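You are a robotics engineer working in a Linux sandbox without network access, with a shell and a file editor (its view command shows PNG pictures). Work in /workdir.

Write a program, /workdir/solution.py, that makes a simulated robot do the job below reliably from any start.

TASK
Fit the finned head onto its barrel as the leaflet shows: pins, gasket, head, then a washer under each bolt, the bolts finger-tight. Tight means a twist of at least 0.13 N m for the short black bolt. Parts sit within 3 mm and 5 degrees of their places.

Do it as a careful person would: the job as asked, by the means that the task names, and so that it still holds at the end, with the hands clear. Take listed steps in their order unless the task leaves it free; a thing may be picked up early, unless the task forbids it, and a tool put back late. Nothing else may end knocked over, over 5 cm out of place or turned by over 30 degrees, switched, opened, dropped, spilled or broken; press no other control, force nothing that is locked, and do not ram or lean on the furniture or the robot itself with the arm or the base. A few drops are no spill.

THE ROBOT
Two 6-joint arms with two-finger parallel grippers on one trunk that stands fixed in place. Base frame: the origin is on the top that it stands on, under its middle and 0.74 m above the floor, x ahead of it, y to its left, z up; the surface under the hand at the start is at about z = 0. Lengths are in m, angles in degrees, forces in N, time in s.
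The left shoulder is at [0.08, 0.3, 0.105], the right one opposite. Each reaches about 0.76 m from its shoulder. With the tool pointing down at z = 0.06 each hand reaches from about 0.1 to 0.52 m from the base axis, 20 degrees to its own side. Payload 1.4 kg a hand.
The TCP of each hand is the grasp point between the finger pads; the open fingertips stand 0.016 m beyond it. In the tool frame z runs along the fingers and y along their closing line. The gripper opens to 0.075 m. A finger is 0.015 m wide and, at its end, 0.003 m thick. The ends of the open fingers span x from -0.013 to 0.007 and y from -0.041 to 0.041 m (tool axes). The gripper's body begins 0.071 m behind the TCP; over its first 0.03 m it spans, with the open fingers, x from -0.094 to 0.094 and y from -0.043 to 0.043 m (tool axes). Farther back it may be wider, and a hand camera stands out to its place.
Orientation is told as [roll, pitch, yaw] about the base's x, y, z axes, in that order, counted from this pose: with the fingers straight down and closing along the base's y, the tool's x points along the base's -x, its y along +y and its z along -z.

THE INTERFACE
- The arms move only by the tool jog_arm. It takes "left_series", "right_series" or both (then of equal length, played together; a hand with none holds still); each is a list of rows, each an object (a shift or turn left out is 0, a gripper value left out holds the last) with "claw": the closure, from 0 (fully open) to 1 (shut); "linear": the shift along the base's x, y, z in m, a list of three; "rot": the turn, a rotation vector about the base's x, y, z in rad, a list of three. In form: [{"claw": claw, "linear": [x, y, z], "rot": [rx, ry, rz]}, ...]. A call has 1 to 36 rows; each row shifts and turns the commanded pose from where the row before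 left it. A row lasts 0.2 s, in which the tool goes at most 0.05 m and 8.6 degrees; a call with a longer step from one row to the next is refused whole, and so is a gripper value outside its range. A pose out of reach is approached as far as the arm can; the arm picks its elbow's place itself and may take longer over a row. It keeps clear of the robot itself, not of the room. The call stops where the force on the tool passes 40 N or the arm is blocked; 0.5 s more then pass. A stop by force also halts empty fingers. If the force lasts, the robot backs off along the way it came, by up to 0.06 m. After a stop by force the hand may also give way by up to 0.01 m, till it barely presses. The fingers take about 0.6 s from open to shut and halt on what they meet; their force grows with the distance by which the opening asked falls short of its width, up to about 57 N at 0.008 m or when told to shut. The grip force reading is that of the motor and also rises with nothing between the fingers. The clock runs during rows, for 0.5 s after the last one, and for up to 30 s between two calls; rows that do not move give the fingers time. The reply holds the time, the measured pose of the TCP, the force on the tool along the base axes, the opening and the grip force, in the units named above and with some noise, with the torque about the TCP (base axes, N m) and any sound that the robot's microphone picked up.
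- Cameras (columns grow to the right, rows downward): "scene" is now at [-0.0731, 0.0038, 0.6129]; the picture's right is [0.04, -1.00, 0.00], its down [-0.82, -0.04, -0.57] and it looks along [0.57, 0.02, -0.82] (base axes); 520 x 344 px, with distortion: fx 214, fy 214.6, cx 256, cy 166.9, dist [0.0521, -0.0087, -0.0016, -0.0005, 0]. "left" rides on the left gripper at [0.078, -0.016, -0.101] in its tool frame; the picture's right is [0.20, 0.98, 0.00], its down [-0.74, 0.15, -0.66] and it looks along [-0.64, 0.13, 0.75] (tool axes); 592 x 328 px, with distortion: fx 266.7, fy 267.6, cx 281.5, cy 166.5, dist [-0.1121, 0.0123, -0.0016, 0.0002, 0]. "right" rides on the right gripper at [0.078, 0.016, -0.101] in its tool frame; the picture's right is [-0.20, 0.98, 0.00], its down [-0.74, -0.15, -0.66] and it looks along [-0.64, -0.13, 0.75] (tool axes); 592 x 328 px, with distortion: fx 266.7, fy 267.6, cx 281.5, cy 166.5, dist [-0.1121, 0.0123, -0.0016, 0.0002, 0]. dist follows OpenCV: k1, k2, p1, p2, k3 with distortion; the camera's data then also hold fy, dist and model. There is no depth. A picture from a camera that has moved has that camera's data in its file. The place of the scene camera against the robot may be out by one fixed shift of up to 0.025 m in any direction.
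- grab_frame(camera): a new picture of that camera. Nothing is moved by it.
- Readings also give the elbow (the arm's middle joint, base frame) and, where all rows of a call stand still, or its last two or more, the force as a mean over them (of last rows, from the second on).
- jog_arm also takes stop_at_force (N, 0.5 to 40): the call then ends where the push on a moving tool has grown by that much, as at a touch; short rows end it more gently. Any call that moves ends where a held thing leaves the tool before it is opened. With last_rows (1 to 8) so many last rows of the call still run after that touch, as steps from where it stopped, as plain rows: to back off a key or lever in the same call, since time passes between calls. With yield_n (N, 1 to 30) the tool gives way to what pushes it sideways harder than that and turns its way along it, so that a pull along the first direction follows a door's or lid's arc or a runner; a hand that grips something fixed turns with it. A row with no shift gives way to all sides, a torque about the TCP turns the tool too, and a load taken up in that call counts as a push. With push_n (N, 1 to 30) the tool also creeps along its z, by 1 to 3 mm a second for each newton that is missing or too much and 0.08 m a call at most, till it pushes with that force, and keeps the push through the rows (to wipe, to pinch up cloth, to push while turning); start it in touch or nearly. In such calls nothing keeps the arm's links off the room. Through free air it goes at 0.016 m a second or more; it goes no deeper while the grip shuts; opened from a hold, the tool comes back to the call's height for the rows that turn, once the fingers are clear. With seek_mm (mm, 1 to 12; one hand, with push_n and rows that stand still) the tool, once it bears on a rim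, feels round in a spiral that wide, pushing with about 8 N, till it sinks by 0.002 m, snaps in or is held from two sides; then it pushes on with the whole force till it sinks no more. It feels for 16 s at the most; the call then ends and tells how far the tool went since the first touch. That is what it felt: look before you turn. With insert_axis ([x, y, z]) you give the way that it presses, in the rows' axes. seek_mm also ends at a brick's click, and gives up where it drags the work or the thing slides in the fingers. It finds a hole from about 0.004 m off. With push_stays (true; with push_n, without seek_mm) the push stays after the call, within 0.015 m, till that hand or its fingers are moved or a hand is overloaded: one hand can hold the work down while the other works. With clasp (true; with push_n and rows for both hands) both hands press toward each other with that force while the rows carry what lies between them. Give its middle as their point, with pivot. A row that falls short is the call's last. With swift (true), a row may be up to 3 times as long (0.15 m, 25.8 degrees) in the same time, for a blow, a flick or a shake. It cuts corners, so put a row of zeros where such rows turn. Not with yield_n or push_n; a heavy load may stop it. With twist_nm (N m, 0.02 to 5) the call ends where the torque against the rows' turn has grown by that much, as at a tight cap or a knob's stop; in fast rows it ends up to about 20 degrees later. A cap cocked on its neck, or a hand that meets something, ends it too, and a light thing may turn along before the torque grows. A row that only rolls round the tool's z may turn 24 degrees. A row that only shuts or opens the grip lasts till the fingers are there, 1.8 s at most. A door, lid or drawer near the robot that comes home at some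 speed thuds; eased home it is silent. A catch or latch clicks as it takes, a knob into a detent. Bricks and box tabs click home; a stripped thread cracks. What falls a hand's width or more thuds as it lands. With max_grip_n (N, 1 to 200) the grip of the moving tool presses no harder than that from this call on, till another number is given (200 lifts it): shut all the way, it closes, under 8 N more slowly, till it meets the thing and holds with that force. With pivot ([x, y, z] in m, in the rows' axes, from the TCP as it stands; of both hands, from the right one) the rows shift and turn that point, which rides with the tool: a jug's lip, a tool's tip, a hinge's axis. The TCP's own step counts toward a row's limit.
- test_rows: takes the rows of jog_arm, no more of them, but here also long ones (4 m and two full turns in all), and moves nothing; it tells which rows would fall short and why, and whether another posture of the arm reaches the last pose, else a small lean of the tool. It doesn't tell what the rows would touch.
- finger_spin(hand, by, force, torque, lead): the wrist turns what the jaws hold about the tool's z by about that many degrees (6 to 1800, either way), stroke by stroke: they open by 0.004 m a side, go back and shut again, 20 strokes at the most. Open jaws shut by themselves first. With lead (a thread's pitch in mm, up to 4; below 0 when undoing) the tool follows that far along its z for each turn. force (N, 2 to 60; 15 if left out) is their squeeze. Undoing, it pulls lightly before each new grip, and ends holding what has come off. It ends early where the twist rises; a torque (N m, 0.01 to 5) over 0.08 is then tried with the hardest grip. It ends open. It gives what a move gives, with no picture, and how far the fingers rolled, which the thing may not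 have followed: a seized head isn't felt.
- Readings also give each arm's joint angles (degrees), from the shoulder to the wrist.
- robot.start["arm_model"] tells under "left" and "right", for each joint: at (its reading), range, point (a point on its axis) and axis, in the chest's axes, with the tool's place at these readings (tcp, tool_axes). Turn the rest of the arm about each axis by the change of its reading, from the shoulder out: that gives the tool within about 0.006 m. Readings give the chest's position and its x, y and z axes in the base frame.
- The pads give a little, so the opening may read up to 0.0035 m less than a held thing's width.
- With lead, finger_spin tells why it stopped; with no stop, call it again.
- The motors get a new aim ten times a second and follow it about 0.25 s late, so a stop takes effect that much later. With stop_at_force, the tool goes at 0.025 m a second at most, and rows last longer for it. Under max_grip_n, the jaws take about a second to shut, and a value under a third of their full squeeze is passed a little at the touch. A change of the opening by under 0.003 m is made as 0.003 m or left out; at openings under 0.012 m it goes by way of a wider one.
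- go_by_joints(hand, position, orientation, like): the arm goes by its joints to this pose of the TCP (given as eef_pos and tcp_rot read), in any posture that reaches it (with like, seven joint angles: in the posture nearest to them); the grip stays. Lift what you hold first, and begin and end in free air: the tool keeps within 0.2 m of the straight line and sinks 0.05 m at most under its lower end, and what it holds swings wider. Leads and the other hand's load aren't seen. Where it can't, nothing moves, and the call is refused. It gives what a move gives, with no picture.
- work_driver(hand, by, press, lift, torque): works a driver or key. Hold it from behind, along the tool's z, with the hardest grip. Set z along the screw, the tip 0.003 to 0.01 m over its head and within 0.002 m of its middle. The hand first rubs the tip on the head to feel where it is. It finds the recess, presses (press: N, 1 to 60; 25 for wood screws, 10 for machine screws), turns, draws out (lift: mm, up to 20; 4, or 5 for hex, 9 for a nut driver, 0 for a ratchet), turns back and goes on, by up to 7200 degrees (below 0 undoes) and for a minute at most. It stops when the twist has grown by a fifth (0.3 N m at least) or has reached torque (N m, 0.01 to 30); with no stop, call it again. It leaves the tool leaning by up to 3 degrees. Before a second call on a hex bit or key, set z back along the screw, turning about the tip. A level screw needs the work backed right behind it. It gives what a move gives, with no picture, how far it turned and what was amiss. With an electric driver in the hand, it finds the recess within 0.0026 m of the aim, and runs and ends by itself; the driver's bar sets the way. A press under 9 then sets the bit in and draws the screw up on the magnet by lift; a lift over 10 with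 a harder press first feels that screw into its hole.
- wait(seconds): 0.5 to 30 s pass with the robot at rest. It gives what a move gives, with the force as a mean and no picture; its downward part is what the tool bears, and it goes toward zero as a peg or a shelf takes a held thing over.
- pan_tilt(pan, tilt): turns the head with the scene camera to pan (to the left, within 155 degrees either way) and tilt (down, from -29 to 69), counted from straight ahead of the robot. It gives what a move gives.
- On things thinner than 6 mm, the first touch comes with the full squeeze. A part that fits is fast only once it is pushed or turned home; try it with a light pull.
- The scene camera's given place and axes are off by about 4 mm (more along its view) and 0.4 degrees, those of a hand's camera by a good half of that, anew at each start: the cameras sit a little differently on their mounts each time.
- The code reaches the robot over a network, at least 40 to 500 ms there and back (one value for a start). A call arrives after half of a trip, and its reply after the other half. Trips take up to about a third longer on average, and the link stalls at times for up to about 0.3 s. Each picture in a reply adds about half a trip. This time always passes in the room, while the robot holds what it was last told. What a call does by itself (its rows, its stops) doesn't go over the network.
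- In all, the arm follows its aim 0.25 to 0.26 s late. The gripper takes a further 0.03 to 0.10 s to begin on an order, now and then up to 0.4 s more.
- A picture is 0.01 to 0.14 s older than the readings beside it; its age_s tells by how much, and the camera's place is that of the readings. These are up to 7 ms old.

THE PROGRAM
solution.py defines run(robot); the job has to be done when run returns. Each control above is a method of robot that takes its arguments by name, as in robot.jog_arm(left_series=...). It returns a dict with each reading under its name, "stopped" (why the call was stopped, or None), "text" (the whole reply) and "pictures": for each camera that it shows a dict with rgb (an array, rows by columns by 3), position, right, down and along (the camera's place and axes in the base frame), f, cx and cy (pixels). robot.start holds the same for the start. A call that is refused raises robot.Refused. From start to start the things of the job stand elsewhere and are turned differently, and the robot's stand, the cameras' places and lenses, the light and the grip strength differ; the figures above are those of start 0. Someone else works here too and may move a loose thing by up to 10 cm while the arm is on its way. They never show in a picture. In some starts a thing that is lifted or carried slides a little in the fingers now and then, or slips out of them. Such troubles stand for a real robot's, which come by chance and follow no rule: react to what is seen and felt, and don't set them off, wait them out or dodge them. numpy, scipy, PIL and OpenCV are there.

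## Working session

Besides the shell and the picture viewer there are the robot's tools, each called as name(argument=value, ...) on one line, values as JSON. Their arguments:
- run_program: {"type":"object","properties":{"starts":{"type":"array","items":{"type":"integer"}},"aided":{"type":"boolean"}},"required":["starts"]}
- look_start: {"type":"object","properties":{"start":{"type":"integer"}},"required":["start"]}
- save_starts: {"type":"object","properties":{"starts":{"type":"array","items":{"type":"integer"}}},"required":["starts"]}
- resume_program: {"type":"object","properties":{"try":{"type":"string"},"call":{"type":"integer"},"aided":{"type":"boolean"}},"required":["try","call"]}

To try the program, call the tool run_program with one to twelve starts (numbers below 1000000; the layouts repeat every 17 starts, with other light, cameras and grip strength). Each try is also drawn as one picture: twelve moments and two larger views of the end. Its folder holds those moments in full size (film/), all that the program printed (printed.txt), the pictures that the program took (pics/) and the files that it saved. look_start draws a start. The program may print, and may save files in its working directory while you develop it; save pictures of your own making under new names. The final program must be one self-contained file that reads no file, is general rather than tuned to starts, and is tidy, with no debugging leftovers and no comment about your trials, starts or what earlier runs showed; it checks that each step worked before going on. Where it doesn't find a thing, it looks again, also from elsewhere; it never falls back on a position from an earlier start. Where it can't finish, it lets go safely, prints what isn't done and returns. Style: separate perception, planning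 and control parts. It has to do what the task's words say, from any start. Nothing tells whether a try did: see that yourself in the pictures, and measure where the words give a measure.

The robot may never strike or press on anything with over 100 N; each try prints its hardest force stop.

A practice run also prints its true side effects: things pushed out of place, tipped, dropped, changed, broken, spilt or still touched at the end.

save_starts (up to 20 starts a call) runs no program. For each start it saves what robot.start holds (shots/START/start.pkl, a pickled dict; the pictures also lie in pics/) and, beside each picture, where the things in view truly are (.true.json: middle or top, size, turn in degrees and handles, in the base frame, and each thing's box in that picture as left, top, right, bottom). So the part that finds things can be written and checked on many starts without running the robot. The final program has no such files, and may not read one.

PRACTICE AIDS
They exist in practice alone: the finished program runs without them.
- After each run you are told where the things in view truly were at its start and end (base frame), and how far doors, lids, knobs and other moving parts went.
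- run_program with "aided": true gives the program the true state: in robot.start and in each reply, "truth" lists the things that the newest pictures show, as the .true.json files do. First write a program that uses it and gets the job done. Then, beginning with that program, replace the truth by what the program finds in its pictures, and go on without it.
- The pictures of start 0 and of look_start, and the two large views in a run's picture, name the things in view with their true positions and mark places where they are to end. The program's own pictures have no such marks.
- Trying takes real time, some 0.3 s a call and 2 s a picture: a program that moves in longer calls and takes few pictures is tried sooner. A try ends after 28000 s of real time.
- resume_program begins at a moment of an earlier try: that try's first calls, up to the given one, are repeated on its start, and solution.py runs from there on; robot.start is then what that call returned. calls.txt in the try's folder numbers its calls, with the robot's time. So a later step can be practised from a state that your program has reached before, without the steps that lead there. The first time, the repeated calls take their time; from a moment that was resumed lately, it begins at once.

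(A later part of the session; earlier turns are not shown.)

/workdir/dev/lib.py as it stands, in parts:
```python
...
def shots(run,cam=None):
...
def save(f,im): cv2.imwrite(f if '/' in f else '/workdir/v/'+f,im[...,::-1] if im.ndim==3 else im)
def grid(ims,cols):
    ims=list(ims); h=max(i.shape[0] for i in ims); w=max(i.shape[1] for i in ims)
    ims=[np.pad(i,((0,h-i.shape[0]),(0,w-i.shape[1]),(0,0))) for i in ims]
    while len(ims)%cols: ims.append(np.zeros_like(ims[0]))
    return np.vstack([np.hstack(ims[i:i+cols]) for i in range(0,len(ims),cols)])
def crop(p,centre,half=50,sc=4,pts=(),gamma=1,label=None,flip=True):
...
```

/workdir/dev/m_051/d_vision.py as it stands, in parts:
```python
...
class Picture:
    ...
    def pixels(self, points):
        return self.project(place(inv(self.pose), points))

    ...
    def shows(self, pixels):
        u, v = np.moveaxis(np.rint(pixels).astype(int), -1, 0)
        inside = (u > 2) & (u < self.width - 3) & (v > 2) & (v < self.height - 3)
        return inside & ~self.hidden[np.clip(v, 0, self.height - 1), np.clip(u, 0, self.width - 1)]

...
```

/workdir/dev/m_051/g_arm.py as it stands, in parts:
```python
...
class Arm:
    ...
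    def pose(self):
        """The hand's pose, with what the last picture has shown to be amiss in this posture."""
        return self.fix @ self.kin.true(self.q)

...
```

```bash
cd /workdir/dev; cat m/f_grip.py; sed -n 1,30p m/e_find.py
```

```text
# ---------------------------------------------------------------- planning: grips

PAD = np.array([(x, 0, z) for z in np.arange(3, 15.5, 0.5) for x in np.arange(6, -16, -0.5)
                if z < 14.4 + 0.16 * x and x > -6.5 - 0.88 * (13.5 - z)]) * MM
HOVER, SPIN_OPENING, DETOUR_COST = 0.06, 0.031, 1.5
# Leans of a hand along a rod that lies, each with the point of the pads that is at the rod's axis.
SIDE_LEANS = [(0, 0, 0.011), (-12, 0, 0.011), (20, 0.002, 0.011), (34, 0.0036, 0.0118), (-28, -0.003, 0.0102)]

# Where the parts belong, counted from the barrel; the bolts as they rest before they are turned.
HEAD_TOP = GASKET_THICKNESS + BOSS_HEIGHT
TIGHT_BOLT_Z, LOOSE_BOLT_RISE, THREAD_LEAD = HEAD_TOP + WASHER_THICKNESS - SHANK_LENGTH, 0.0065, 0.0015
SEATS = {"pin": [shift(x, y, -PIN_DEPTH) for x, y in PIN_HOLES],
         "gasket": [shift(0, 0, GASKET_THICKNESS)], "head": [shift(0, 0, GASKET_THICKNESS)],
         "washer": [shift(x, y, HEAD_TOP) for x, y in BOLT_HOLES],
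         "bolt": [shift(x, y, TIGHT_BOLT_Z + LOOSE_BOLT_RISE) for x, y in BOLT_HOLES]}
# How high over its seat a part first meets the stack, and how high over it the fingers let go.
FITTING = {"pin": (0.012, 0.0), "gasket": (0.012, 0.005), "head": (0.01, 0.0), "washer": (0.0, 0.001),
           "bolt": (0.0385, 0.008)}


class Grip:
    """A way to hold a part: the hand's pose in the part's frame, its opening before, the width after, and a cost.

    In a tight spot the open hand may come down aside or askew; the fingers then draw the part into line as they close.
    """

    def __init__(self, pose, opening, width, cost=0.0, offset=np.eye(4)):
        self.pose, self.opening, self.width, self.cost = pose, opening, width, cost
        self.open_pose = offset @ pose


def pinch(lean, floor, top, depth=1.0):
    """The hand leaning on a round part, its fingertips down to a floor and at most a depth past the part's axis."""
    pose, side = tool_pose((0, 0, 0), 0, lean), np.sign(lean)
    pad = place(pose, PAD)
    rise = floor - pad[:, 2].min()
    past = pad[:, 0] * side
    return shift(-side * max(past[pad[:, 2] + rise < top].mean(), past.max() - depth), 0, rise) @ pose


def end_grips(floor, top, opening, width, depths, blind_cost):
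    """Grips on a rod's upper end; with the hand leaning backward, its camera looks along the rod and misses the tip."""
    upright_grips = [Grip(pinch(lean, floor, top), opening, width, abs(lean - 22) / 60) for lean in (5, 15, 25, 35)]
    return upright_grips + [Grip(pinch(lean, floor, top, depth), opening, width, cost + 0.4 * k) for k, depth in enumerate(depths)
                            for lean, cost in ((44, 0.5), (52, 0.6), (60, 0.9), (-36, blind_cost), (-45, blind_cost))]


def side_grips(name, places, opening, width):
    """Grips across a rod that lies, good only for laying it down elsewhere."""
    def is_free(pose, gap_width):
        fingers = place(pose, np.vstack(both_fingers(FINGER_SKIN, gap_width)))
        return min(block.distance(fingers).min() for block in Thing(name, np.eye(4)).blocks()) > 0
    grips = []
    for (k, s), heading, (lean, x, z) in itertools.product(enumerate(places), (0, 180), SIDE_LEANS):
        pose = shift(0, 0, s) @ turn(1, -90) @ tool_pose((0, 0, 0), heading, lean) @ shift(-x, 0, -z)
        if is_free(pose, width + 0.003):
            cost = k / 10 + abs(lean) / 100 + 0.8 * (abs(lean) > 20)
            grips.append(Grip(pose, opening, width, cost))
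            grips += [Grip(pose, opening, width, cost + 1.2, shift(0, aside)) for aside in (-0.0035, 0.0035)]
            skewed = [Grip(pose, opening + wider, width, cost + 1.5 + abs(skew) / 25, shift(0, 0, s) @ turn(0, skew) @ shift(0, 0, -s))
                      for skew, wider in ((-22, 0.008), (22, 0.008), (-42, 0.02), (42, 0.02))]
            grips += [grip for grip in skewed if k < 3 and is_free(grip.open_pose, grip.opening - 0.004)]
    return grips


def length_grips(length):
    """Grips on both ends of a rod that lies, for where its sides can't be got at."""
    return [Grip(shift(0, 0, length / 2) @ turn(1, -90) @ tool_pose((0, 0, 0), heading, lean) @ shift(-x, 0, -z),
                 length + 0.012, length - 0.001, 0.8 + lean / 80)
            for heading in (90, 270) for lean, x, z in ((0, 0, 0.011), (20, 0.002, 0.012), (40, 0.0042, 0.0127))]


# Where the fingers take the gasket, one in its bore and one outside: the place, the width there and the hand's heading.
GASKET_HOLDS = [(x, y, width, heading + half_turn) for half_turn in (0, 180)
                for x, y, width, heading in ((0.0414, -0.003, 0.028, 90), (-0.0414, -0.003, 0.028, 90), (0, 0.0394, 0.024, 0))]
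# For a gasket that lies flat on something, which the fingertips touch before they close.
FLAT_GRIPS = [Grip(upright(x, y, 0, heading) @ pinch(lean, -0.0008, 0.001), 0.043, width, 2 + abs(lean) / 20)
              for lean in (-6, 4, 14, 24) for x, y, width, heading in GASKET_HOLDS]
GRIPS = {"pin": end_grips(0.0135, PIN_LENGTH, 0.02, 0.0085, (0.0038,), 1.2),
         "bolt": end_grips(0.049, BOLT_LENGTH, 0.028, 0.0177, (0.008, 0.006), 4.5),
         "washer": [Grip(pinch(lean, floor, WASHER_THICKNESS), 0.032, 0.022, cost + lean / 25)
                    for lean in (0, 8, 16, 24, 32) for floor, cost in ((-0.0013, 0), (0.0012, 0.8))],
         "gasket": [Grip(tool_pose((x, y, -0.001), heading, lean) @ shift(0.002, 0, -0.0095), 0.043, width, abs(lean - 12) / 60)
                    for lean in (0, 10, 20, 30) for x, y, width, heading in GASKET_HOLDS] + FLAT_GRIPS,
         "head": [Grip(tool_pose((0, 0, 0.046), heading, lean) @ shift(*-PINCH), 0.044, 0.0274, abs(lean - 22) / 60)
                  for lean in (5, 15, 25, 33) for heading in range(0, 360, 15)]}
DETOUR_GRIPS = {"head": GRIPS["head"], "gasket": [],
                "washer": GRIPS["washer"] + [Grip(pinch(lean, 0.0007, WASHER_THICKNESS), 0.032, 0.022, 2.5) for lean in (42, 52)],
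                "pin": side_grips("pin", (0.012,), 0.019, 0.0085) + length_grips(PIN_LENGTH) + GRIPS["pin"][4:],
                "bolt": side_grips("bolt", (0.029, 0.022, 0.015, 0.008), 0.018, 0.008) + side_grips("bolt", (0.056,), 0.028, 0.0177)
                + length_grips(BOLT_LENGTH) + GRIPS["bolt"][4:]}


def like_poses(name, pose):
    """The poses in which a part looks the same."""
    if name in FRONTS:
        return [pose]
    ends = [np.eye(4)] if name == "bolt" else [np.eye(4), shift(0, 0, BODIES[name][0][3]) @ turn(1, 180)]
    return [pose @ end @ turn(2, spin) for end in ends for spin in range(0, 360, 10)]


class Transfer:
    """A plan for one arm to take a part with a grip and to set it down: on its seat or, as a detour, at a rest."""

    def __init__(self, arm, grip, start, goal, cost, rest=None):
        self.arm, self.grip, self.start, self.goal, self.cost = arm, grip, start, goal, cost
        self.rest, self.held = rest, inv(grip.pose)


class GripPlanner:
    """Chooses how an arm takes and sets down a part among the given obstacles."""

    def __init__(self, arm, name, seat, blocks, failed=()):
        self.arm, self.name, self.seat, self.blocks, self.failed = arm, name, seat, blocks, failed
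        self.rooms, self.settings = {}, {}

    def cost(self, grip):
        """A grip costs more once it has gone wrong, and a little more once anything has with this arm."""
        return grip.cost + sum(0.25 + 0.5 * (plan.grip is grip) for plan in self.failed if plan.arm is self.arm)

    def easiest(self, grip, poses, lift, raised=0.0):
        """The cost of the easiest of a part's poses for a grip, and that pose."""
        if grip.opening not in self.rooms:
            self.rooms[grip.opening] = Room(self.arm.kin, self.blocks, grip.opening)
        room, best = self.rooms[grip.opening], (np.inf, None)
        for pose in poses:
            hand = shift(0, 0, raised) @ pose @ (grip.pose if raised else grip.open_pose)
            if hand[2, 2] < -0.45 and abs(hand[2, 1]) < 0.37 or self.name == "gasket" and hand[2, 2] < -0.3:
                cost = room.strain(hand, lift) + 5 * hand[2, 1] ** 2
                cost += 2 * sum(norm(gap(hand, plan.start @ plan.grip.open_pose) / spread(10, 15)) < 1 for plan in self.failed)
                if cost < best[0]:
                    eye = place(shift(0, 0, 0.03) @ hand, self.arm.kin.mount[:3, 3])
                    cost += 1.5 * (1 - in_sight(eye, place(pose, CORES.get(self.name, [Z * 0.05])) + 0.004 * Z,
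                                                self.blocks).mean()) * (raised == 0)
                best = min(best, (cost, pose), key=lambda b: b[0])
        return best

    def taking(self, grip, pose):
        return self.easiest(grip, like_poses(self.name, pose), HOVER)

    def setting(self, grip):
        if grip not in self.settings:
            entry, release = FITTING[self.name]
            self.settings[grip] = self.easiest(grip, like_poses(self.name, self.seat)[:36], entry - release + 0.03, release + 0.003)
        return self.settings[grip]

    def transfer(self, start, limit):
        """The cheapest plan to bring the part from a pose to its seat, if one costs less than a limit."""
        best = None
        for cost, grip in sorted(((self.cost(grip), grip) for grip in GRIPS[self.name]), key=lambda g: g[0]):
            take, first = self.taking(grip, start) if cost < limit else (np.inf, None)
            put, last = self.setting(grip) if cost + take < limit else (np.inf, None)
            if cost + take + put < limit:
                limit = cost + take + put
                best = Transfer(self.arm, grip, first, last, limit)
        return best

    def free_spots(self, other_arm=None, count=8):
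        """Flat places with room round them, the handiest for this arm and the one that follows first."""
        spots = box_corners(np.arange(0.16, 0.47, 0.02), np.arange(-0.42, 0.43, 0.02), [0])
        ground = [block for block in self.blocks if block.corners()[:, 2].max() < 0.01]
        levels = heights(ground, spots[:, None] + ring(0, 0.017 if self.name == "washer" else 0.04, 8))
        spots[:, 2] = levels.max(1)
        room = np.min([block.distance(spots + 0.008 * Z) for block in self.blocks if block not in ground], 0)
        stretch = np.max([np.abs(norm(spots - arm.kin.base, axis=1) - 0.29) for arm in (self.arm, other_arm or self.arm)], 0)
        merit = (np.minimum(room, 0.065) - 0.12 * stretch + 0.005 * (spots[:, 2] > 0)
                 - (np.ptp(levels, axis=1) > 0.001) - (room < 0.04) - (stretch > 0.17))
        for _ in range(count):
            if merit.max() > -0.5:
                spot = spots[merit.argmax()]
                merit[norm(spots - spot, axis=1) < 0.05] = -1
                yield spot, ground

    def rests(self, start, other_arm):
        """Groups of poses in which a part may be laid down: a large one turned where it is, a small one on a free spot."""
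        if self.name in FRONTS:
            near = [block for block in self.blocks if block.corners()[:, 2].max() > start[2, 3] + 0.001]
            for rest in (start @ turn(2, yaw) for yaw in (90, -90, 60, -60, 120, -120, 30, -30, 150, -150)):
                body = skin(Thing(self.name, rest).blocks()[0].corners(), 0.01)
                if min(block.distance(body).min() for block in near) > 0.003:
                    yield [rest]
        else:
            yaws = np.arange(0, 360, 20.0)
            for spot, ground in self.free_spots(other_arm):
                yield lying(self.name, ground, np.tile(spot, (len(yaws), 1)), yaws) if self.name in KEELS else [shift(*spot)]

    def laying(self, grip, rest):
        poses = [rest, rest @ turn(2, 180)] if lies(rest) else like_poses(self.name, rest)[:36]
        return self.easiest(grip, poses, HOVER, 0.002)

    def first_holds(self, start, limit, count):
        """The cheapest ways to take a part for a detour: their costs, the part's poses and the grips."""
        takings = []
        for grip in sorted(DETOUR_GRIPS[self.name], key=self.cost):
            cost = DETOUR_COST + self.cost(grip)
            take, first = self.taking(grip, start) if cost < limit else (np.inf, None)
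            if cost + take < limit:
                takings = sorted(takings + [(cost + take, first, grip)], key=lambda taking: taking[0])[:count]
                limit = takings[-1][0] if len(takings) == count else limit
        return takings

    def detour(self, start, onward_planner, limit):
        """The cheapest plan to lay a part down so that the next planner's arm can take it as its seat needs."""
        least = min(onward_planner.cost(grip) + onward_planner.setting(grip)[0] for grip in GRIPS[self.name])
        takings, best = self.first_holds(start, limit - least, 40 if self.name in FRONTS else 8), None
        for rests in self.rests(start, onward_planner.arm) if takings else []:
            for rest in rests:
                onward = onward_planner.transfer(rest, min(limit - takings[0][0], least + 3))
                for take, first, grip in takings if onward else []:
                    put, last = self.laying(grip, rest) if take + onward.cost < limit else (np.inf, None)
                    if take + put + onward.cost < limit:
                        limit = take + put + onward.cost
                        best = Transfer(self.arm, grip, first, last, limit, rest)
            if best and best.cost < takings[0][0] + least + 1.2:
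                break
        return best


def spinning(kin, blocks, top):
    """The cost, the lean and the first and last heading of the best strokes for turning a bolt with its top here."""
    room, headings, best = Room(kin, blocks, SPIN_OPENING), azimuth(kin, top) + np.arange(105, -106, -15), (np.inf,)
    for lean in (6, 13, 20, 27, 34, 41):
        strains = [room.strain(spin_pose(top, heading, lean), 0.03) for heading in headings]
        for steps in (8, 12):
            for k in range(len(headings) - steps):
                cost = max(strains[k:k + steps + 1]) + lean / 30 + 0.3 * (steps == 8)
                best = min(best, (cost, lean, headings[k], headings[k + steps]))
    return best


def spin_pose(top, heading, lean):
    return upright(*top, heading) @ pinch(lean, -0.008, 0)


# ---------------------------------------------------------------- perception: finding the large things

LEVELS = {"barrel": DECK_Z, "gasket": GASKET_Z, "head": BOARD_Z, "gasket board": 0.0, "bolt board": 0.0, "leaflet": 0.0}
# The colours that give things away, how high they are at first, and how wide a patch of them is at least.
PAINTS = {"barrel": ("blue", 0.012, 0.05), "gasket": ("copper", GASKET_Z, 0.05), "head": ("red", 0.063, 0.012)}
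PAINTED_SPOTS = {"gasket": np.vstack([rounded_box(0.0525, 0.0485, 0.009, 0)[::4, :3], ring(0, 0.0305, 16)]),
                 "head": ring(0.0555, 0.005, 12)}
PAINT_BOOST = {"gasket": 2, "head": 1}
BORNE = {"gasket board": "gasket", "bolt board": "head"}


def painted(rgb, colour, boost=1):
    """Which pixels have a colour, once the light's own colour is taken out; a boost lets blurred ones pass."""
    r, g, b = np.moveaxis((rgb + 8) / np.median(rgb + 8, (0, 1)), -1, 0) ** boost
    return {"blue": (b > 1.35 * r) & (b > 1.15 * g), "copper": (r > 1.3 * g) & (g > 1.17 * b),
            "red": (r > 1.45 * g) & (g < 1.2 * b)}[colour]


def within_reach(points):
    return (points[..., 0] > 0.1) & (points[..., 0] < 0.62) & (np.abs(points[..., 1]) < 0.62)


def patches(picture, colour, z, least):
    """Where patches of a colour would be if they lay at a height, the largest first."""
    mask = cv2.erode((painted(picture.smooth, colour) & ~picture.hidden).astype(np.uint8), np.ones((3, 3)))
    contours, _ = cv2.findContours(cv2.dilate(mask, np.ones((5, 5))), cv2.RETR_EXTERNAL, cv2.CHAIN_APPROX_SIMPLE)
    found = []
    for contour in contours:
```

```bash
cd /workdir/dev; cat m/e_small.py; cat x19.py; cat sum.sh
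```

```text
# ---------------------------------------------------------------- perception: finding the small parts

def column(low, high, count, y=0.0):
    return np.linspace((0, y, low), (0, y, high), count)


# Points inside a part, and points just beside it, in its own frame. A part that lies has its x down.
CORES = {"pin": np.vstack([column(0.001, 0.023, 5), ring(0.001, 0.0035, 6), ring(0.023, 0.0035, 6)]),
         "washer": ring(0.003, 0.0083, 8),
         "bolt": np.vstack([column(0.004, 0.054, 8), column(0.048, 0.054, 2, 0.0055), column(0.048, 0.054, 2, -0.0055)])}
HALOS = {"pin": np.vstack([column(0.002, 0.022, 2, y) for y in (-0.013, 0.013)]),
         "washer": np.vstack([ring(0.003, 0.016, 6), ring(0.004, 0.001, 2)]),
         "bolt": np.vstack([column(0.004, 0.036, 4, y) for y in (-0.0085, 0.0085)] + [column(-0.006, 0.064, 2)])}
# A rod's silhouette: places along it and beside it, and for its ends how far their rims bulge.
PROFILES = {"pin": np.array([(s, r, 0) for s in (4, 10, 15, 21) for r in (-5, 5)] + [(0, 0, -5), (24, 0, 5)] * 2) * MM,
            "bolt": np.array([(s, r, 0) for s in (4, 13, 24, 36) for r in (-4.7, 4.7)] + [(0, 0, -4), (58, 0, 8)] * 2
                             + [(s, r, 0) for s in (49, 55) for r in (-8.5, 8.5)] + [(45, -8, -6), (45, 8, -6)]) * MM}
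# Along a part that lies: places, the radius at each, and where its weight acts.
KEELS = {"pin": (np.linspace(0.003, 0.021, 4), np.full(4, 0.005), 0.012),
         "bolt": (np.r_[np.linspace(0.002, 0.041, 8), 0.0457, 0.055], np.r_[np.full(8, 0.0047), 0.0103, 0.0083], 0.036)}
SURE = 0.62     # the trust from which on a part counts as found
RACK_HOLES = {"pin": ("gasket board", [(0.07, -0.025), (0.07, 0.02)]),
              "bolt": ("bolt board", [(x, 0.075) for x in (-0.075, -0.025, 0.025, 0.075)])}


def cue(picture, name):
    """How much each pixel looks like a part: brass by its colour, black by its darkness, steel by its glint."""
    rgb = picture.smooth + 8
    r, g, b = np.moveaxis(rgb, -1, 0)
    if name == "washer":
        return np.clip((np.log(r / b) - 0.33) / 0.25, 0, 1) * np.clip((g / r - 0.52) / 0.1, 0, 1)
    if name == "bolt":
        light = np.log(rgb.max(2))
        return np.clip((np.percentile(light[~picture.hidden], 65) - light - 0.3) / 0.4, 0, 1) * (g < 1.2 * r)
    light = np.log(rgb.min(2))
    near, far = (np.sort([np.roll(light, step, (0, 1)) for step in np.rint(ring(0, radius, 16)[:, :2]).astype(int)], 0)
                 for radius in (4, 11))
    glint = light - np.minimum(near[-1] + 0.02, far[-2] + 0.12)
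    return cv2.GaussianBlur(cv2.dilate(np.clip(glint / 0.08, 0, 1), np.ones((3, 3))), (0, 0), 1.2)


def heights(blocks, points):
    """The height of the top of whatever is at these places."""
    tops = np.zeros(points.shape[:-1])
    for block in blocks:
        inside = (np.abs(place(block.inverse, points * (1, 1, 0) + block.pose[2, 3] * Z))[..., :2] < block.half[:2]).all(-1)
        tops = np.maximum(tops, inside * (block.pose[2, 3] + block.half[2]))
    return tops


def standing(blocks, spots):
    poses = np.tile(np.eye(4), (len(spots), 1, 1))
    poses[:, :2, 3], poses[:, 2, 3] = spots[:, :2], heights(blocks, spots)
    return poses


def lying(name, blocks, spots, yaws):
    """Poses in which a rod rests with its weight over these spots and its axis along these yaws."""
    places, radii, middle = KEELS[name]
    ways = np.c_[np.cos(yaws * DEG), np.sin(yaws * DEG), 0 * yaws]
    floor = heights(blocks, spots[:, None] + ways[:, None] * (places - middle)[:, None]) + radii
    pitches = np.arange(-24, 24.1, 1.5) * DEG
    rests = (floor[:, None] - np.sin(pitches)[:, None] * (places - middle)).max(2)
    pitch = pitches[rests.argmin(1)][:, None]
    axes, across = ways * np.cos(pitch) + Z * np.sin(pitch), np.cross(Z, ways)
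    poses = np.tile(np.eye(4), (len(spots), 1, 1))
    poses[:, :3] = np.stack([np.cross(across, axes), across, axes,
                             np.c_[spots[:, :2], rests.min(1)] - axes * middle], -1)
    return poses


def leaning(blocks, spots):
    """Poses in which a washer leans on something or stands on its edge, with its middle over these spots."""
    poses = []
    for tilt, yaw in itertools.product((25, 45, 65, 88), range(0, 360, 24)):
        pose = turn(2, yaw) @ turn(1, tilt) @ shift(0, 0, -WASHER_THICKNESS / 2)
        foot = place(pose, BODIES["washer"][0][4] * X)
        poses.append(shift(*-foot) @ pose + standing(blocks, spots + foot) - np.eye(4))
    return np.concatenate(poses)


def lies(pose):
    return abs(pose[2, 2]) < 0.7


def is_level(pose):
    return abs(pose[2, 2]) > 0.98


def overlap(part, other):
    """Whether a part would be in another one, or right on top of it."""
    core = place(part.pose, CORES[part.name])
    return min(block.distance(np.vstack([core, core - 0.003 * Z])).min() for block in other.blocks()) < 0.001


def leeway_of(name, pose):
    """How far a part may be from a guess that has it rest on something."""
    if name == "washer":
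        return spread((4, 4, 0.25), (1, 1, 0.01)) if is_level(pose) else spread(2.5, (8, 8, 0.01))
    return spread((1, 4, 4), (8, 2, 0.01)) if lies(pose) else spread((4, 4, 1), (1, 1, 0.01))


class PartFinder:
    """Finds small parts of one kind in several pictures at once."""
    MASKED_ABOVE = {"pin": 0.03, "washer": 0.021, "bolt": 0.0085}
    RACK_BONUS = {"pin": 0.0, "washer": 0.0, "bolt": 0.3}

    def __init__(self, name, pictures, bench, on_stack=False):
        self.name, self.pictures, self.bench = name, pictures, bench
        self.ground = [block for thing in bench.all(*LANDMARKS) for block in thing.blocks()]
        self.solids = [block for block in bench.blocks(bench.all(name)) if block.corners()[:, 2].max() > 0.0085]
        masked = [c for c in (block.corners() for block in self.solids)
                  if c[:, 2].max() > self.MASKED_ABOVE[name] and not on_stack]
        self.cues = [np.where(p.hidden | p.cover(masked, 1), np.nan, cue(p, name)).astype(np.float32) for p in pictures]

    def read(self, points):
        return np.array([look_up(picture, cues, points) for picture, cues in zip(self.pictures, self.cues)])

    def edge_votes(self, poses):
        """How well the pictures' edges run along the silhouettes of rods at these poses."""
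        origins, axes, votes = poses[:, None, :3, 3], poses[:, None, :3, 2], []
        places, sides, bulges = PROFILES[self.name].T[..., None]
        for picture, cues in zip(self.pictures, self.cues):
            view = unit(picture.pose[:3, 3] - origins)
            across = unit(np.cross(axes, view))
            along = np.cross(view, across)
            points = origins + axes * places + across * sides + along * bulges * np.abs((axes * view).sum(2, keepdims=True))
            du, dv = np.moveaxis(picture.pixels(origins + along * MM) - picture.pixels(origins), -1, 0)
            bins = (np.rint(np.arctan2(dv, du) * 8 / np.pi).astype(int) + 4 * (bulges[:, 0] == 0)) % 8
            votes.append(look_up(picture, edge_directions(picture) + 0 * cues, points, bins))
        return agreed(np.array(votes)).mean(1)

    def merit(self, poses):
        """How much more the insides of parts at these poses look like a part than their surroundings."""
        core, halo = (np.einsum("nij,mj->nmi", poses[:, :3, :3], p) + poses[:, None, :3, 3]
                      for p in (CORES[self.name], HALOS[self.name]))
        inside = self.read(core)
        if self.name == "pin":
            top = core[..., 2] > core[..., 2].max(1, keepdims=True) - 0.004
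            inside = np.fmax.reduce(np.where(top, inside, np.nan), axis=2, keepdims=True)
        return agreed(inside).mean(1) - 0.7 * agreed(self.read(halo)).mean(1)

    def guesses(self, middle, radius):
        steps = np.arange(-radius, radius, 0.003 if radius > 0.03 else 0.002)
        spots = box_corners(middle[0] + steps, middle[1] + steps, [0])
        spots = spots[within_reach(spots) | (radius < 0.03)]
        spots[:, 2] = heights(self.ground, spots)
        ups = {"pin": (0.009, PIN_LENGTH), "washer": (0.003, 0.012), "bolt": (0.007, 0.014)}[self.name]
        cues = np.max([agreed(self.read(spots + Z * up)) for up in ups], 0)
        spots = spots[np.argsort(-cues)[:np.clip((cues > 0.1).sum(), 400, 2500)]]
        if self.name == "washer":
            rims = (spots[:, None] + ring(0, 0.0083, 6)).reshape(-1, 3)
            fine, coarse = (np.unique(np.rint(points * (1, 1, 0) / step), axis=0) * step
                            for points, step in ((rims, 0.002), (rims[:2400], 0.004)))
            return np.concatenate([standing(self.ground, fine), leaning(self.ground, coarse)])
        yaws = np.arange(0, 360, 10.0) if self.name == "bolt" else np.arange(0, 180, 20.0)
        poses = lying(self.name, self.ground, np.repeat(spots, len(yaws), 0), np.tile(yaws, len(spots)))
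        return np.concatenate([poses, standing(self.ground, spots)])

    def in_rack(self):
        board, holes = RACK_HOLES.get(self.name, (None, []))
        return [shift(*place(self.bench[board].pose, (x, y, BOARD_Z))) for x, y in holes]

    def shape(self, pose):
        blocks = [block for block in self.solids if block.distance(pose[:3, 3]) < 0.2]

        def outline(eye):
            edges = SHAPES[self.name](eye)
            shown = in_sight(place(pose, eye), place(pose, edges[:, :3]), blocks)
            return edges[shown] if shown.any() else edges[:1]
        return outline

    def fit(self, pose, bonus=0.0):
        """A part fitted from a guess; its trust tells how well its edges and its looks agree with the pictures."""
        point = Thing(self.name, pose).middle
        pictures = [p for p in self.pictures if norm(point - p.pose[:3, 3]) < 0.4 and p.shows(p.pixels(point))]
        fit = track(pictures or self.pictures, pose, self.shape(pose), leeway_of(self.name, pose), (4, 3, 2, 2))
        if self.name == "washer" and is_level(fit.pose) and not is_level(pose):
            return self.fit(standing(self.ground, fit.pose[None, :3, 3])[0])
        part = Thing(self.name, fit.pose)
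        part.trust = fit.support + 0.4 * self.merit(fit.pose[None])[0] + bonus
        if self.name == "washer":
            is_sunk = min(block.distance(place(fit.pose, CORES["washer"])).min() for block in self.ground) < 0
            part.trust -= 0.25 * is_sunk + 0.12 * (not is_level(fit.pose))
        return part

    def confirm(self, pose):
        """The part at a pose or, if one shows much better there, just beside it; None if none shows."""
        untold = np.isnan(self.read(place(pose, CORES[self.name]))).mean()
        first = self.fit(pose, self.RACK_BONUS[self.name] * untold)
        for part in self.find(first.middle, 0.009, 5):
            is_alike = abs(part.pose[:3, 2] @ pose[:3, 2]) > 0.94 and overlap(part, Thing(self.name, pose))
            if is_alike and part.trust > max(first.trust + 0.15, SURE):
                return part
        say('   confirm %.2f' % first.trust, (first.pose - pose)[:3, 3] * 1e3, dev_miss(first))  # DEV
        return first if first.trust > 0.24 + 0.09 * len(self.pictures) else None

    def find(self, middle, radius, tries=60):
        """The parts round a place, the surest first."""
        poses = self.guesses(middle, radius)
        merits = self.merit(poses)
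        parts = [self.fit(pose, self.RACK_BONUS[self.name]) for pose in self.in_rack()
                 if norm((pose[:3, 3] - middle)[:2]) < 1.4 * radius]
        if self.name in PROFILES:
            likely = np.argsort(-merits)[:20000]
            poses, merits = poses[likely], 0.4 * merits[likely] + self.edge_votes(poses[likely])
        middles = poses[:, :3, 3] + poses[:, :3, 2] * BODIES[self.name][-1][3] / 2
        for _ in range(tries):
            best = merits.argmax()
            parts.append(self.fit(poses[best]))
            apart = norm((middles - middles[best])[:, :2], axis=1)
            alike = poses[:, :3, 2] @ poses[best, :3, 2] > 0.92
            merits -= (apart < 0.005) * alike + 0.04 * (apart < 0.02)
        found = []
        for part in sorted(parts, key=lambda part: -part.trust):
            if not any(overlap(part, other) for other in found):
                found.append(part)
        return found


def forced(j, name, grips):
    old, DETOUR_GRIPS[name] = DETOUR_GRIPS[name], grips
    plan = None
    try:
        parts = [p for p in j.bench.all(name) if name == 'washer' or lies(p.pose)]
        for i in DEV['rng'].permutation(len(parts)):
            part = parts[i]; arm = j.nearer_first(part.middle)[0]
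            pl = GripPlanner(arm, name, j.seat(name, 0), j.obstacles(arm, [part], PARKED))
            plan = pl.detour(part.pose, pl, 25)
            if plan: break
    finally: DETOUR_GRIPS[name] = old
    if not plan: return say('FORCED none', name)
    say('FORCED', name, 'cost %.1f' % plan.cost, 'opening', plan.grip.opening, 'grip cost', plan.grip.cost, 'skew %.0f' % (untwist(plan.grip.open_pose @ inv(plan.grip.pose))[3] / DEG))
    if j.approach(part, plan):
        j.take(part, plan); j.lay_down(plan); say('FORCED done')


def body(j):
    DEV['max_calls'] = 1000
    seed = int(j.robot.start['left_eef_pos'][2] * 1e4 + j.robot.start['right_eef_pos'][2] * 1e8)
    DEV['rng'] = np.random.default_rng(seed)
    kind = int(DEV['rng'].random() > 0.35)
    DEV['allow'] = 12; DEV['p'] = 0.8; DEV['from'] = 0.55
    try:
        j.look_at_hands(); j.persist(j.survey)
        B = DETOUR_GRIPS['bolt']
        for name, grips in (('bolt', [g for g in B if 0.037 < g.opening < 0.039]), ('bolt', [g for g in B if 0.025 < g.opening < 0.027]),
                            ('bolt', [g for g in B if g.opening == 0.018 and 1 < g.cost < 1.19]), ('washer', DETOUR_GRIPS['washer'][-2:-1]), ('washer', DETOUR_GRIPS['washer'][-1:])):
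            try: forced(j, name, grips)
            except Trouble as e: say('FORCED failed', e); j.recover()
        checkpoint(j, 's0')
        DEV['drops'] = [['pin'] * 2 + ['washer'] * 2, ['bolt'] * 3][kind]
        say('DROPS', DEV['drops'])
        dev_steps(j, 0, (8, 12)[kind])
    except (Trouble, Failure) as e: say('GAVE UP', e)
    j.persist(j.clear_hands)


def run(robot): dev_run(robot, Job, body)
#!/bin/bash
# sum.sh RUN [starts] : troubles only
cd /workdir/runs; R=$1; shift
for d in ${@:-$(ls -d ${R}_* | sed 's/.*start//')}; do f=${R}_start$d/out.txt; echo "-- $d: $(tail -1 $f | cut -c1-60)"
awk '/=====/{step=$(NF-1)" "$NF} /^\[[0-9]/{n=$1} /trying again|GAVE UP|Error|giving up|\[stop\].*(force|block|robot)/{print "  " n " " step ": " substr($0,1,130)} /^   at \[/{gsub(/[\[\]\047(),]/,""); print "       " substr($0,16,120)}' $f | sed 's/trying again, because//' | uniq | grep -v "^       " | head -${N:-8}; done
```

```bash
cd /workdir/dev; cat lib.py | head -80; for s in 142 145 147; do echo "=== $s"; awk '/INJECT drop/{f=1} f' ../runs/052_start$s/out.txt | grep -E "INJECT drop|PLAN|candidate|trying|confirm|GAVE|hidden" | cut -c1-170 | tail -22; done
```

```text
import pickle,time,sys,glob,json
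for f in open('/workdir/dev/order.txt').read().split(): exec(compile(open(f'/workdir/dev/m/{f}.py').read(),f'/workdir/dev/m/{f}.py','exec'))
np.set_printoptions(precision=2,suppress=True,linewidth=220); U6=spread(1,1)
def wrap(angle, period=360.0): return (angle + period / 2) % period - period / 2
def rundir(run): return glob.glob(f'/workdir/runs/{run}*')[0]
def log(run):
    f=open(rundir(run)+'/log.pkl','rb'); out=[]
    try:
        while True: out.append(pickle.load(f))
    except EOFError: pass
    return out[0] if isinstance(out[0],list) else out
def shots(run,cam=None):
    out=[]
    for name,k,r,x in log(run):
        if name=='grab_frame' and (cam is None or k['camera']==cam):
            c=k['camera']; p=Picture(r['pictures'][c]); p.n=x['n']; p.cam=c; p.truth=r.get('truth'); p.x=x
            if c in x:
                p.kin=Kinematics(c); p.kin.set_flaws(x[c][1]); p.q=x[c][0]; p.w=x[c][2]; p.tool=p.kin.true(p.q); p.pose=p.tool@p.kin.mount
                p.hidden=p.cover([place(p.tool,h) for h in hand_hulls(p.w)])
            out.append(p)
    return out
def save(f,im): cv2.imwrite(f if '/' in f else '/workdir/v/'+f,im[...,::-1] if im.ndim==3 else im)
def grid(ims,cols):
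    ims=list(ims); h=max(i.shape[0] for i in ims); w=max(i.shape[1] for i in ims)
    ims=[np.pad(i,((0,h-i.shape[0]),(0,w-i.shape[1]),(0,0))) for i in ims]
    while len(ims)%cols: ims.append(np.zeros_like(ims[0]))
    return np.vstack([np.hstack(ims[i:i+cols]) for i in range(0,len(ims),cols)])
def crop(p,centre,half=50,sc=4,pts=(),gamma=1,label=None,flip=True):
    c=np.rint(p.pixels(np.array(centre)) if len(centre)==3 else centre).astype(int); hx,hy=np.broadcast_to(half,2)
    im=cv2.warpAffine(p.rgb,np.array([[sc,0,(hx-c[0]+.5)*sc-.5],[0,sc,(hy-c[1]+.5)*sc-.5]],float),(int(2*hx*sc),int(2*hy*sc)),flags=cv2.INTER_CUBIC)
    if gamma!=1: im=(255*(im/255.)**gamma).astype(np.uint8)
    for P,col in zip(pts,[(0,255,0),(255,0,255),(0,255,255),(255,255,0)]*3):
        if len(P)==0: continue
        uv=p.pixels(np.array(P)[:,:3]) if np.shape(P)[1]>2 else np.array(P)
        for u,v in (uv-c+[hx+.5,hy+.5])*sc-.5:
            if abs(u)<1e4 and abs(v)<1e4: cv2.circle(im,(int(round(u)),int(round(v))),1 if sc>=4 else 0,col,-1)
    if flip and getattr(p,'cam','')!='scene': im=im[::-1,::-1].copy()
    cv2.putText(im,str(label if label is not None else getattr(p,'n','')),(3,14),0,0.5,(255,0,0),1)
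    return im
def outl(p,pose,shape): return carried(pose,shape(place(inv(pose),p.pose[:3,3])))
def motion(run,n0=0,n1=10**9,side=None):
    for name,k,r,x in log(run)[1:]:
        if n0<=x['n']<=n1 and 'time_s' in r and name!='grab_frame':
            for s in ([side] if side else [a for a in ('left','right') if a+'_series' in k or k.get('hand')==a]):
                print(x['n'],name,r['time_s'],s,np.array(r[s+'_eef_pos'])*1000,r[s+'_tcp_rot'],'F',r[s+'_wrist_force'],'w',r[s+'_gripper_width'],r[s+'_gripper_force'],r['stopped'] or '')
def ortho(p,z,x0,x1,y0,y1,res=0.0004,gamma=0.6,lines=True):
    ys,xs=np.meshgrid(np.arange(y1,y0,-res),np.arange(x1,x0,-res))
    uv=p.pixels(np.stack([xs,ys,0*xs+z],-1)).astype(np.float32)
    im=cv2.remap(p.rgb,uv[...,0],uv[...,1],cv2.INTER_CUBIC); im=(255*(im/255.)**gamma).astype(np.uint8)
    if not lines: return im
    for x in np.arange(np.ceil(x0*100)+1,x1*100):
        v=int(round((x1-x/100)/res)); im[v:v+1,::4]=(255,0,0); cv2.putText(im,str(int(x*10)),(0,v),0,0.3,(255,0,0),1)
    for y in np.arange(np.ceil(y0*100)+1,y1*100):
        u=int(round((y1-y/100)/res)); im[::4,u:u+1]=(255,0,0)
        if y%2==0: cv2.putText(im,str(int(y*10)),(u-12,10),0,0.3,(0,0,255),1)
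    return im
def things(s):
    out={}
    for c in ('scene','left','right'):
        d=json.load(open(f'/workdir/shots/{s}/pics/000_{c}.true.json')); d=d if isinstance(d,list) else d['things']
        for o in d:
            if 'yaw' in o: out[(o['name'],tuple(o['centre']))]=o
    return list(out.values())
def reg(p,pose,shape,lee=spread(3,.6)):
    f=track([p],pose,shape,lee); p.pose=pose@inv(f.pose)@p.pose; return f
def start(s):
    d=pickle.load(open(f'/workdir/shots/{s}/start.pkl','rb')); p=Picture(d['pictures']['scene']); p.cam='scene'; p.truth=things(s); p.n=s; return p
def one(truth,n): return [o for o in truth if o['name']==n and 'yaw' in o]

def alltruth(run):
    T={}
    for name,k,r,x in log(run):
        for o in r.get('truth') or []:
            if 'yaw' in o: T[o['name'],tuple(o['centre'])]=o
    return list(T.values())
NAMES={'barrel':('finned cylinder barrel',.09),'gasket':('copper head gasket',.024),'head':('finned cylinder head',.008),'gasket board':('gasket board',0),'bolt board':('bolt board',0),'leaflet':('leaflet',0)}
def truepose(T,n):
    o=one(T,NAMES[n][0])[0]; return upright(*o['centre'][:2],NAMES[n][1],o['yaw'])@shift(0,.011*(n=='gasket'),0)
SURV=['024_start20']+['025_start%d'%s for s in (21,32,33,30,29,24,27,25)]
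def truebench(T):
=== 142
[385 815s c113]    candidate bolt 0.95 [334.02 -90.55   8.52] L {vs true [ 0.2 -0.4  0.7] tilt 82}
[393 838s c117]    candidate bolt 0.91 [333.97 -90.51   9.11] L {vs true [ 0.2 -0.3  1.3] tilt 82}
[411 893s c124]    candidate bolt 0.89 [334.63 -91.21   7.96] L {vs true [ 0.9 -1.   0.1] tilt 82}
[420 917s c127]    candidate bolt 0.92 [333.42 -91.25   9.01] L {vs true [-0.4 -1.1  1.2] tilt 82}
[420 917s c127]    candidate bolt 0.61 [ 409.51 -296.63   16.86] L {vs true [-0.3  0.6  1. ] tilt 83}
[428 941s c131]    candidate bolt 0.86 [333.56 -90.33   8.6 ] L {vs true [-0.2 -0.1  0.8] tilt 82}
[454 1014s c142]    candidate bolt 0.82 [ 322.59 -414.8     8.78] L {vs true [-0.2 -0.6  0.9] tilt 83}
[454 1014s c142]    candidate bolt 0.81 [ 409.53 -297.11   16.12] L {vs true [-0.3  0.1  0.3] tilt 83}
[462 1036s c146]    candidate bolt 0.94 [ 322.95 -414.88    8.33] L {vs true [ 0.2 -0.7  0.5] tilt 83}
[488 1106s c157]    candidate bolt 0.91 [333.59 -90.37   8.44] L {vs true [-0.2 -0.2  0.6] tilt 82}
[496 1131s c160]    candidate bolt 0.98 [333.78 -90.61   8.76] L {vs true [-0.  -0.4  0.9] tilt 82}
[513 1181s c167]    candidate bolt 0.90 [333.79 -90.37   8.76] L {vs true [ 0.  -0.2  0.9] tilt 82}
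[522 1206s c171]    candidate bolt 0.84 [ 409.3  -297.13   16.49] L {vs true [-0.5  0.1  0.7] tilt 83}
[522 1206s c171]    candidate bolt 0.84 [334.02 -90.6    8.19] L {vs true [ 0.2 -0.4  0.4] tilt 82}
[530 1233s c175]    candidate bolt 0.89 [334.09 -91.46   8.4 ] L {vs true [ 0.3 -1.3  0.6] tilt 82}
[530 1233s c175]    candidate bolt 0.66 [ 408.87 -296.91   13.18] L {vs true [-0.9  0.3 -2.7] tilt 83}
[530 1233s c175]    candidate bolt 0.60 [ 315.41 -413.3     7.8 ] L {vs true [-7.4  0.9 -0. ] tilt 83}
[556 1305s c186]    candidate bolt 1.00 [ 322.79 -415.19    7.55] L {vs true [ 0.  -1.  -0.3] tilt 83}
[556 1305s c186]    candidate bolt 0.85 [ 409.65 -297.31   16.29] L {vs true [-0.1 -0.1  0.5] tilt 83}
[564 1325s c189]    candidate bolt 1.06 [ 322.98 -414.86    8.37] L {vs true [ 0.2 -0.7  0.5] tilt 83}
[564 1325s c189]    candidate bolt 0.67 [ 405.98 -296.49   15.63] L {vs true [-3.8  0.7 -0.2] tilt 83}
[581 1372s c197] GAVE UP a bolt is nowhere to be found
=== 145
[597 1448s c249]    candidate bolt 0.92 [377.96 -71.82   8.66] L {vs true [-1.2 -1.8  0.5] tilt 83}
[597 1448s c249]    candidate bolt 0.74 [ 336.93 -345.96    8.84] L {vs true [-3.3 -1.9  0.7] tilt 83}
[597 1448s c249]    candidate bolt 0.83 [ 150.21 -109.5     8.17] L {vs true [-2.   0.5  0. ] tilt 83}
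[606 1477s c253]    candidate bolt 0.87 [377.42 -71.81   9.11] L {vs true [-1.8 -1.8  1. ] tilt 83}
[623 1526s c260]    candidate bolt 0.90 [377.69 -72.2    9.09] L {vs true [-1.5 -2.2  0.9] tilt 83}
[623 1526s c260]    candidate bolt 0.72 [ 336.53 -345.2     9.42] L {vs true [-3.7 -1.1  1.3] tilt 83}
[641 1572s c266]    candidate bolt 0.76 [ 337.88 -346.      8.56] L {vs true [-2.3 -2.   0.4] tilt 83}
[659 1622s c272]    candidate bolt 0.77 [ 337.56 -345.82    9.19] L {vs true [-2.6 -1.8  1. ] tilt 83}
[668 1652s c275]    candidate bolt 0.99 [ 151.13 -109.92    8.61] L {vs true [-1.1  0.1  0.5] tilt 83}
[668 1652s c275]    candidate bolt 0.61 [352.62 -54.61   8.22] L {vs true [-26.6  15.4   0.1] tilt 83}
[676 1672s c278]    candidate bolt 0.95 [ 151.08 -110.03    8.57] L {vs true [-1.1  0.   0.4] tilt 83}
[684 1694s c281]    candidate bolt 0.98 [377.98 -71.59   8.3 ] L {vs true [-1.2 -1.5  0.2] tilt 83}
[684 1694s c281]    candidate bolt 0.62 [ 151.2  -109.94    8.82] L {vs true [-1.   0.1  0.7] tilt 83}
[701 1740s c288]    candidate bolt 0.96 [378.07 -71.7    8.28] L {vs true [-1.1 -1.6  0.1] tilt 83}
[701 1740s c288]    candidate bolt 0.91 [ 151.09 -110.06    9.07] L {vs true [-1.1 -0.   0.9] tilt 83}
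[701 1740s c288]    candidate bolt 0.84 [ 337.79 -345.55    8.91] L {vs true [-2.4 -1.5  0.8] tilt 83}
[710 1764s c290]    candidate bolt 0.92 [377.71 -72.16   9.71] L {vs true [-1.5 -2.1  1.6] tilt 83}
[727 1808s c296]    candidate bolt 0.97 [ 337.41 -345.49    8.91] L {vs true [-2.8 -1.4  0.8] tilt 83}
[727 1808s c296]    candidate bolt 0.86 [378.27 -71.73   8.45] L {vs true [-0.9 -1.7  0.3] tilt 83}
[745 1854s c302]    candidate bolt 1.02 [ 337.07 -345.75    9.11] L {vs true [-3.1 -1.7  1. ] tilt 83}
[763 1899s c308]    candidate bolt 1.03 [ 338.38 -345.31    9.29] L {vs true [-1.8 -1.3  1.1] tilt 83}
[763 1899s c308] GAVE UP a bolt is nowhere to be found
=== 147
[481 1149s c162]    candidate bolt 0.73 [ 324.12 -106.46   11.45] L {vs true [ 0.4 -0.3 -1.6] tilt 98}
[490 1172s c166]    candidate bolt 0.94 [ 366.68 -123.98   15.36] L {vs true [-0.  -0.9 -0.7] tilt 81}
[490 1172s c166]    candidate bolt 0.88 [ 324.21 -106.36   12.42] L {vs true [ 0.5 -0.2 -0.6] tilt 98}
[490 1172s c166]    candidate bolt 0.61 [ 388.03 -349.98   15.87] L {vs true [-0.7 -0.9 -0.1] tilt 83}
[508 1221s c173]    candidate bolt 0.76 [ 388.25 -349.96   16.22] L {vs true [-0.4 -0.8  0.2] tilt 83}
[526 1272s c180]    candidate bolt 0.65 [ 387.71 -350.73   17.3 ] L {vs true [-1.  -1.6  1.3] tilt 83}
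[544 1319s c186]    candidate bolt 1.04 [ 366.42 -123.24   15.62] L {vs true [-0.3 -0.1 -0.4] tilt 81}
[544 1319s c186]    candidate bolt 0.92 [ 323.8  -105.93   12.46] L {vs true [ 0.1  0.2 -0.6] tilt 98}
[552 1341s c190]    candidate bolt 0.94 [ 323.41 -106.17   12.79] L {vs true [-0.3 -0.  -0.2] tilt 98}
[552 1341s c190]    candidate bolt 0.88 [ 366.84 -123.2    15.39] L {vs true [ 0.2 -0.1 -0.6] tilt 81}
[561 1375s c194]    candidate bolt 0.82 [ 366.6  -123.46   15.86] L {vs true [-0.1 -0.3 -0.1] tilt 81}
[561 1375s c194]    candidate bolt 0.67 [ 324.27 -107.44   12.18] L {vs true [ 0.6 -1.3 -0.8] tilt 98}
[570 1404s c198]    candidate bolt 1.04 [ 366.48 -123.63   15.71] L {vs true [-0.2 -0.5 -0.3] tilt 81}
[570 1404s c198]    candidate bolt 1.01 [ 323.86 -106.14   12.57] L {vs true [ 0.2 -0.  -0.4] tilt 98}
[570 1404s c198]    candidate bolt 0.80 [ 388.51 -349.47   16.04] L {vs true [-0.2 -0.3  0. ] tilt 83}
[587 1449s c204]    candidate bolt 0.66 [ 366.42 -123.95   15.54] L {vs true [-0.3 -0.8 -0.5] tilt 81}
[596 1473s c207]    candidate bolt 1.05 [ 366.14 -123.69   16.19] L {vs true [-0.6 -0.6  0.2] tilt 81}
[596 1473s c207]    candidate bolt 0.90 [ 323.71 -105.29   11.34] L {vs true [ 0.   0.8 -1.7] tilt 98}
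[596 1473s c207]    candidate bolt 0.80 [ 387.46 -350.04   16.8 ] L {vs true [-1.2 -0.9  0.8] tilt 83}
[614 1528s c214]    candidate bolt 0.92 [ 388.54 -349.69   16.15] L {vs true [-0.2 -0.6  0.1] tilt 83}
[632 1579s c221]    candidate bolt 0.92 [ 388.6  -350.45   16.63] L {vs true [-0.1 -1.3  0.6] tilt 83}
[641 1606s c224] GAVE UP a bolt is nowhere to be found
```

```bash
cd /workdir/dev; cat off.py; cat > b1.py <<'E'
from lib import *
import sys
# where are the bolts at the end, and the pictures in which a given place shows
run=sys.argv[1]; pt=np.array(eval(sys.argv[2])); n0=int(sys.argv[3]); n1=int(sys.argv[4]) if len(sys.argv)>4 else 10**9
S=[p for p in shots(run) if n0<=p.n<=n1 and p.cam!='scene']
S=[p for p in S if p.shows(p.pixels(pt))]
print(len(S),[(p.n,int(norm(p.pose[:3,3]-pt)*1e3)) for p in S])
S=sorted(S,key=lambda p:norm(p.pose[:3,3]-pt))[:12]
save('a.png',grid([crop(p,pt,45,3,gamma=0.6,label='%d %s'%(p.n,p.cam)) for p in S],4))
E
rm -f ../v/a.png; python3 b1.py 052_start142 "[0.372,-0.056,0.022]" 366
```

```text
# offline access to checkpoints
exec(open('/workdir/dev/lib.py').read())
_say=say
exec(open('/workdir/dev/harness.py').read())
def say(*a): print('  ',*a)
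def dev_miss(p): return ''
def load(run,ck):
    j=DevUnpickler(open(rundir(run)+'/ck_%s.pkl'%ck,'rb')).load()
    j.arms[0].partner,j.arms[1].partner=j.arms[::-1]
    return j
def state(j,run,n):
    x=[l[3] for l in log(run)[1:] if l[3]['n']==n][0]
    for a in j.arms: a.reading=x[a.side][0].copy(); a.play=np.zeros(6); a.width=x[a.side][2]
    return x
39 [(377, 307), (379, 286), (381, 271), (383, 268), (385, 340), (389, 233), (391, 312), (393, 259), (401, 332), (403, 370), (405, 309), (409, 378), (414, 368), (416, 329), (420, 283), (422, 220), (428, 298), (431, 400), (433, 506), (437, 348), (445, 461), (460, 498), (469, 661), (484, 282), (486, 319), (488, 215), (490, 278), (492, 273), (494, 316), (501, 351), (507, 331), (509, 341), (513, 363), (516, 332), (522, 321), (530, 359), (552, 551), (560, 452), (562, 596)]
```

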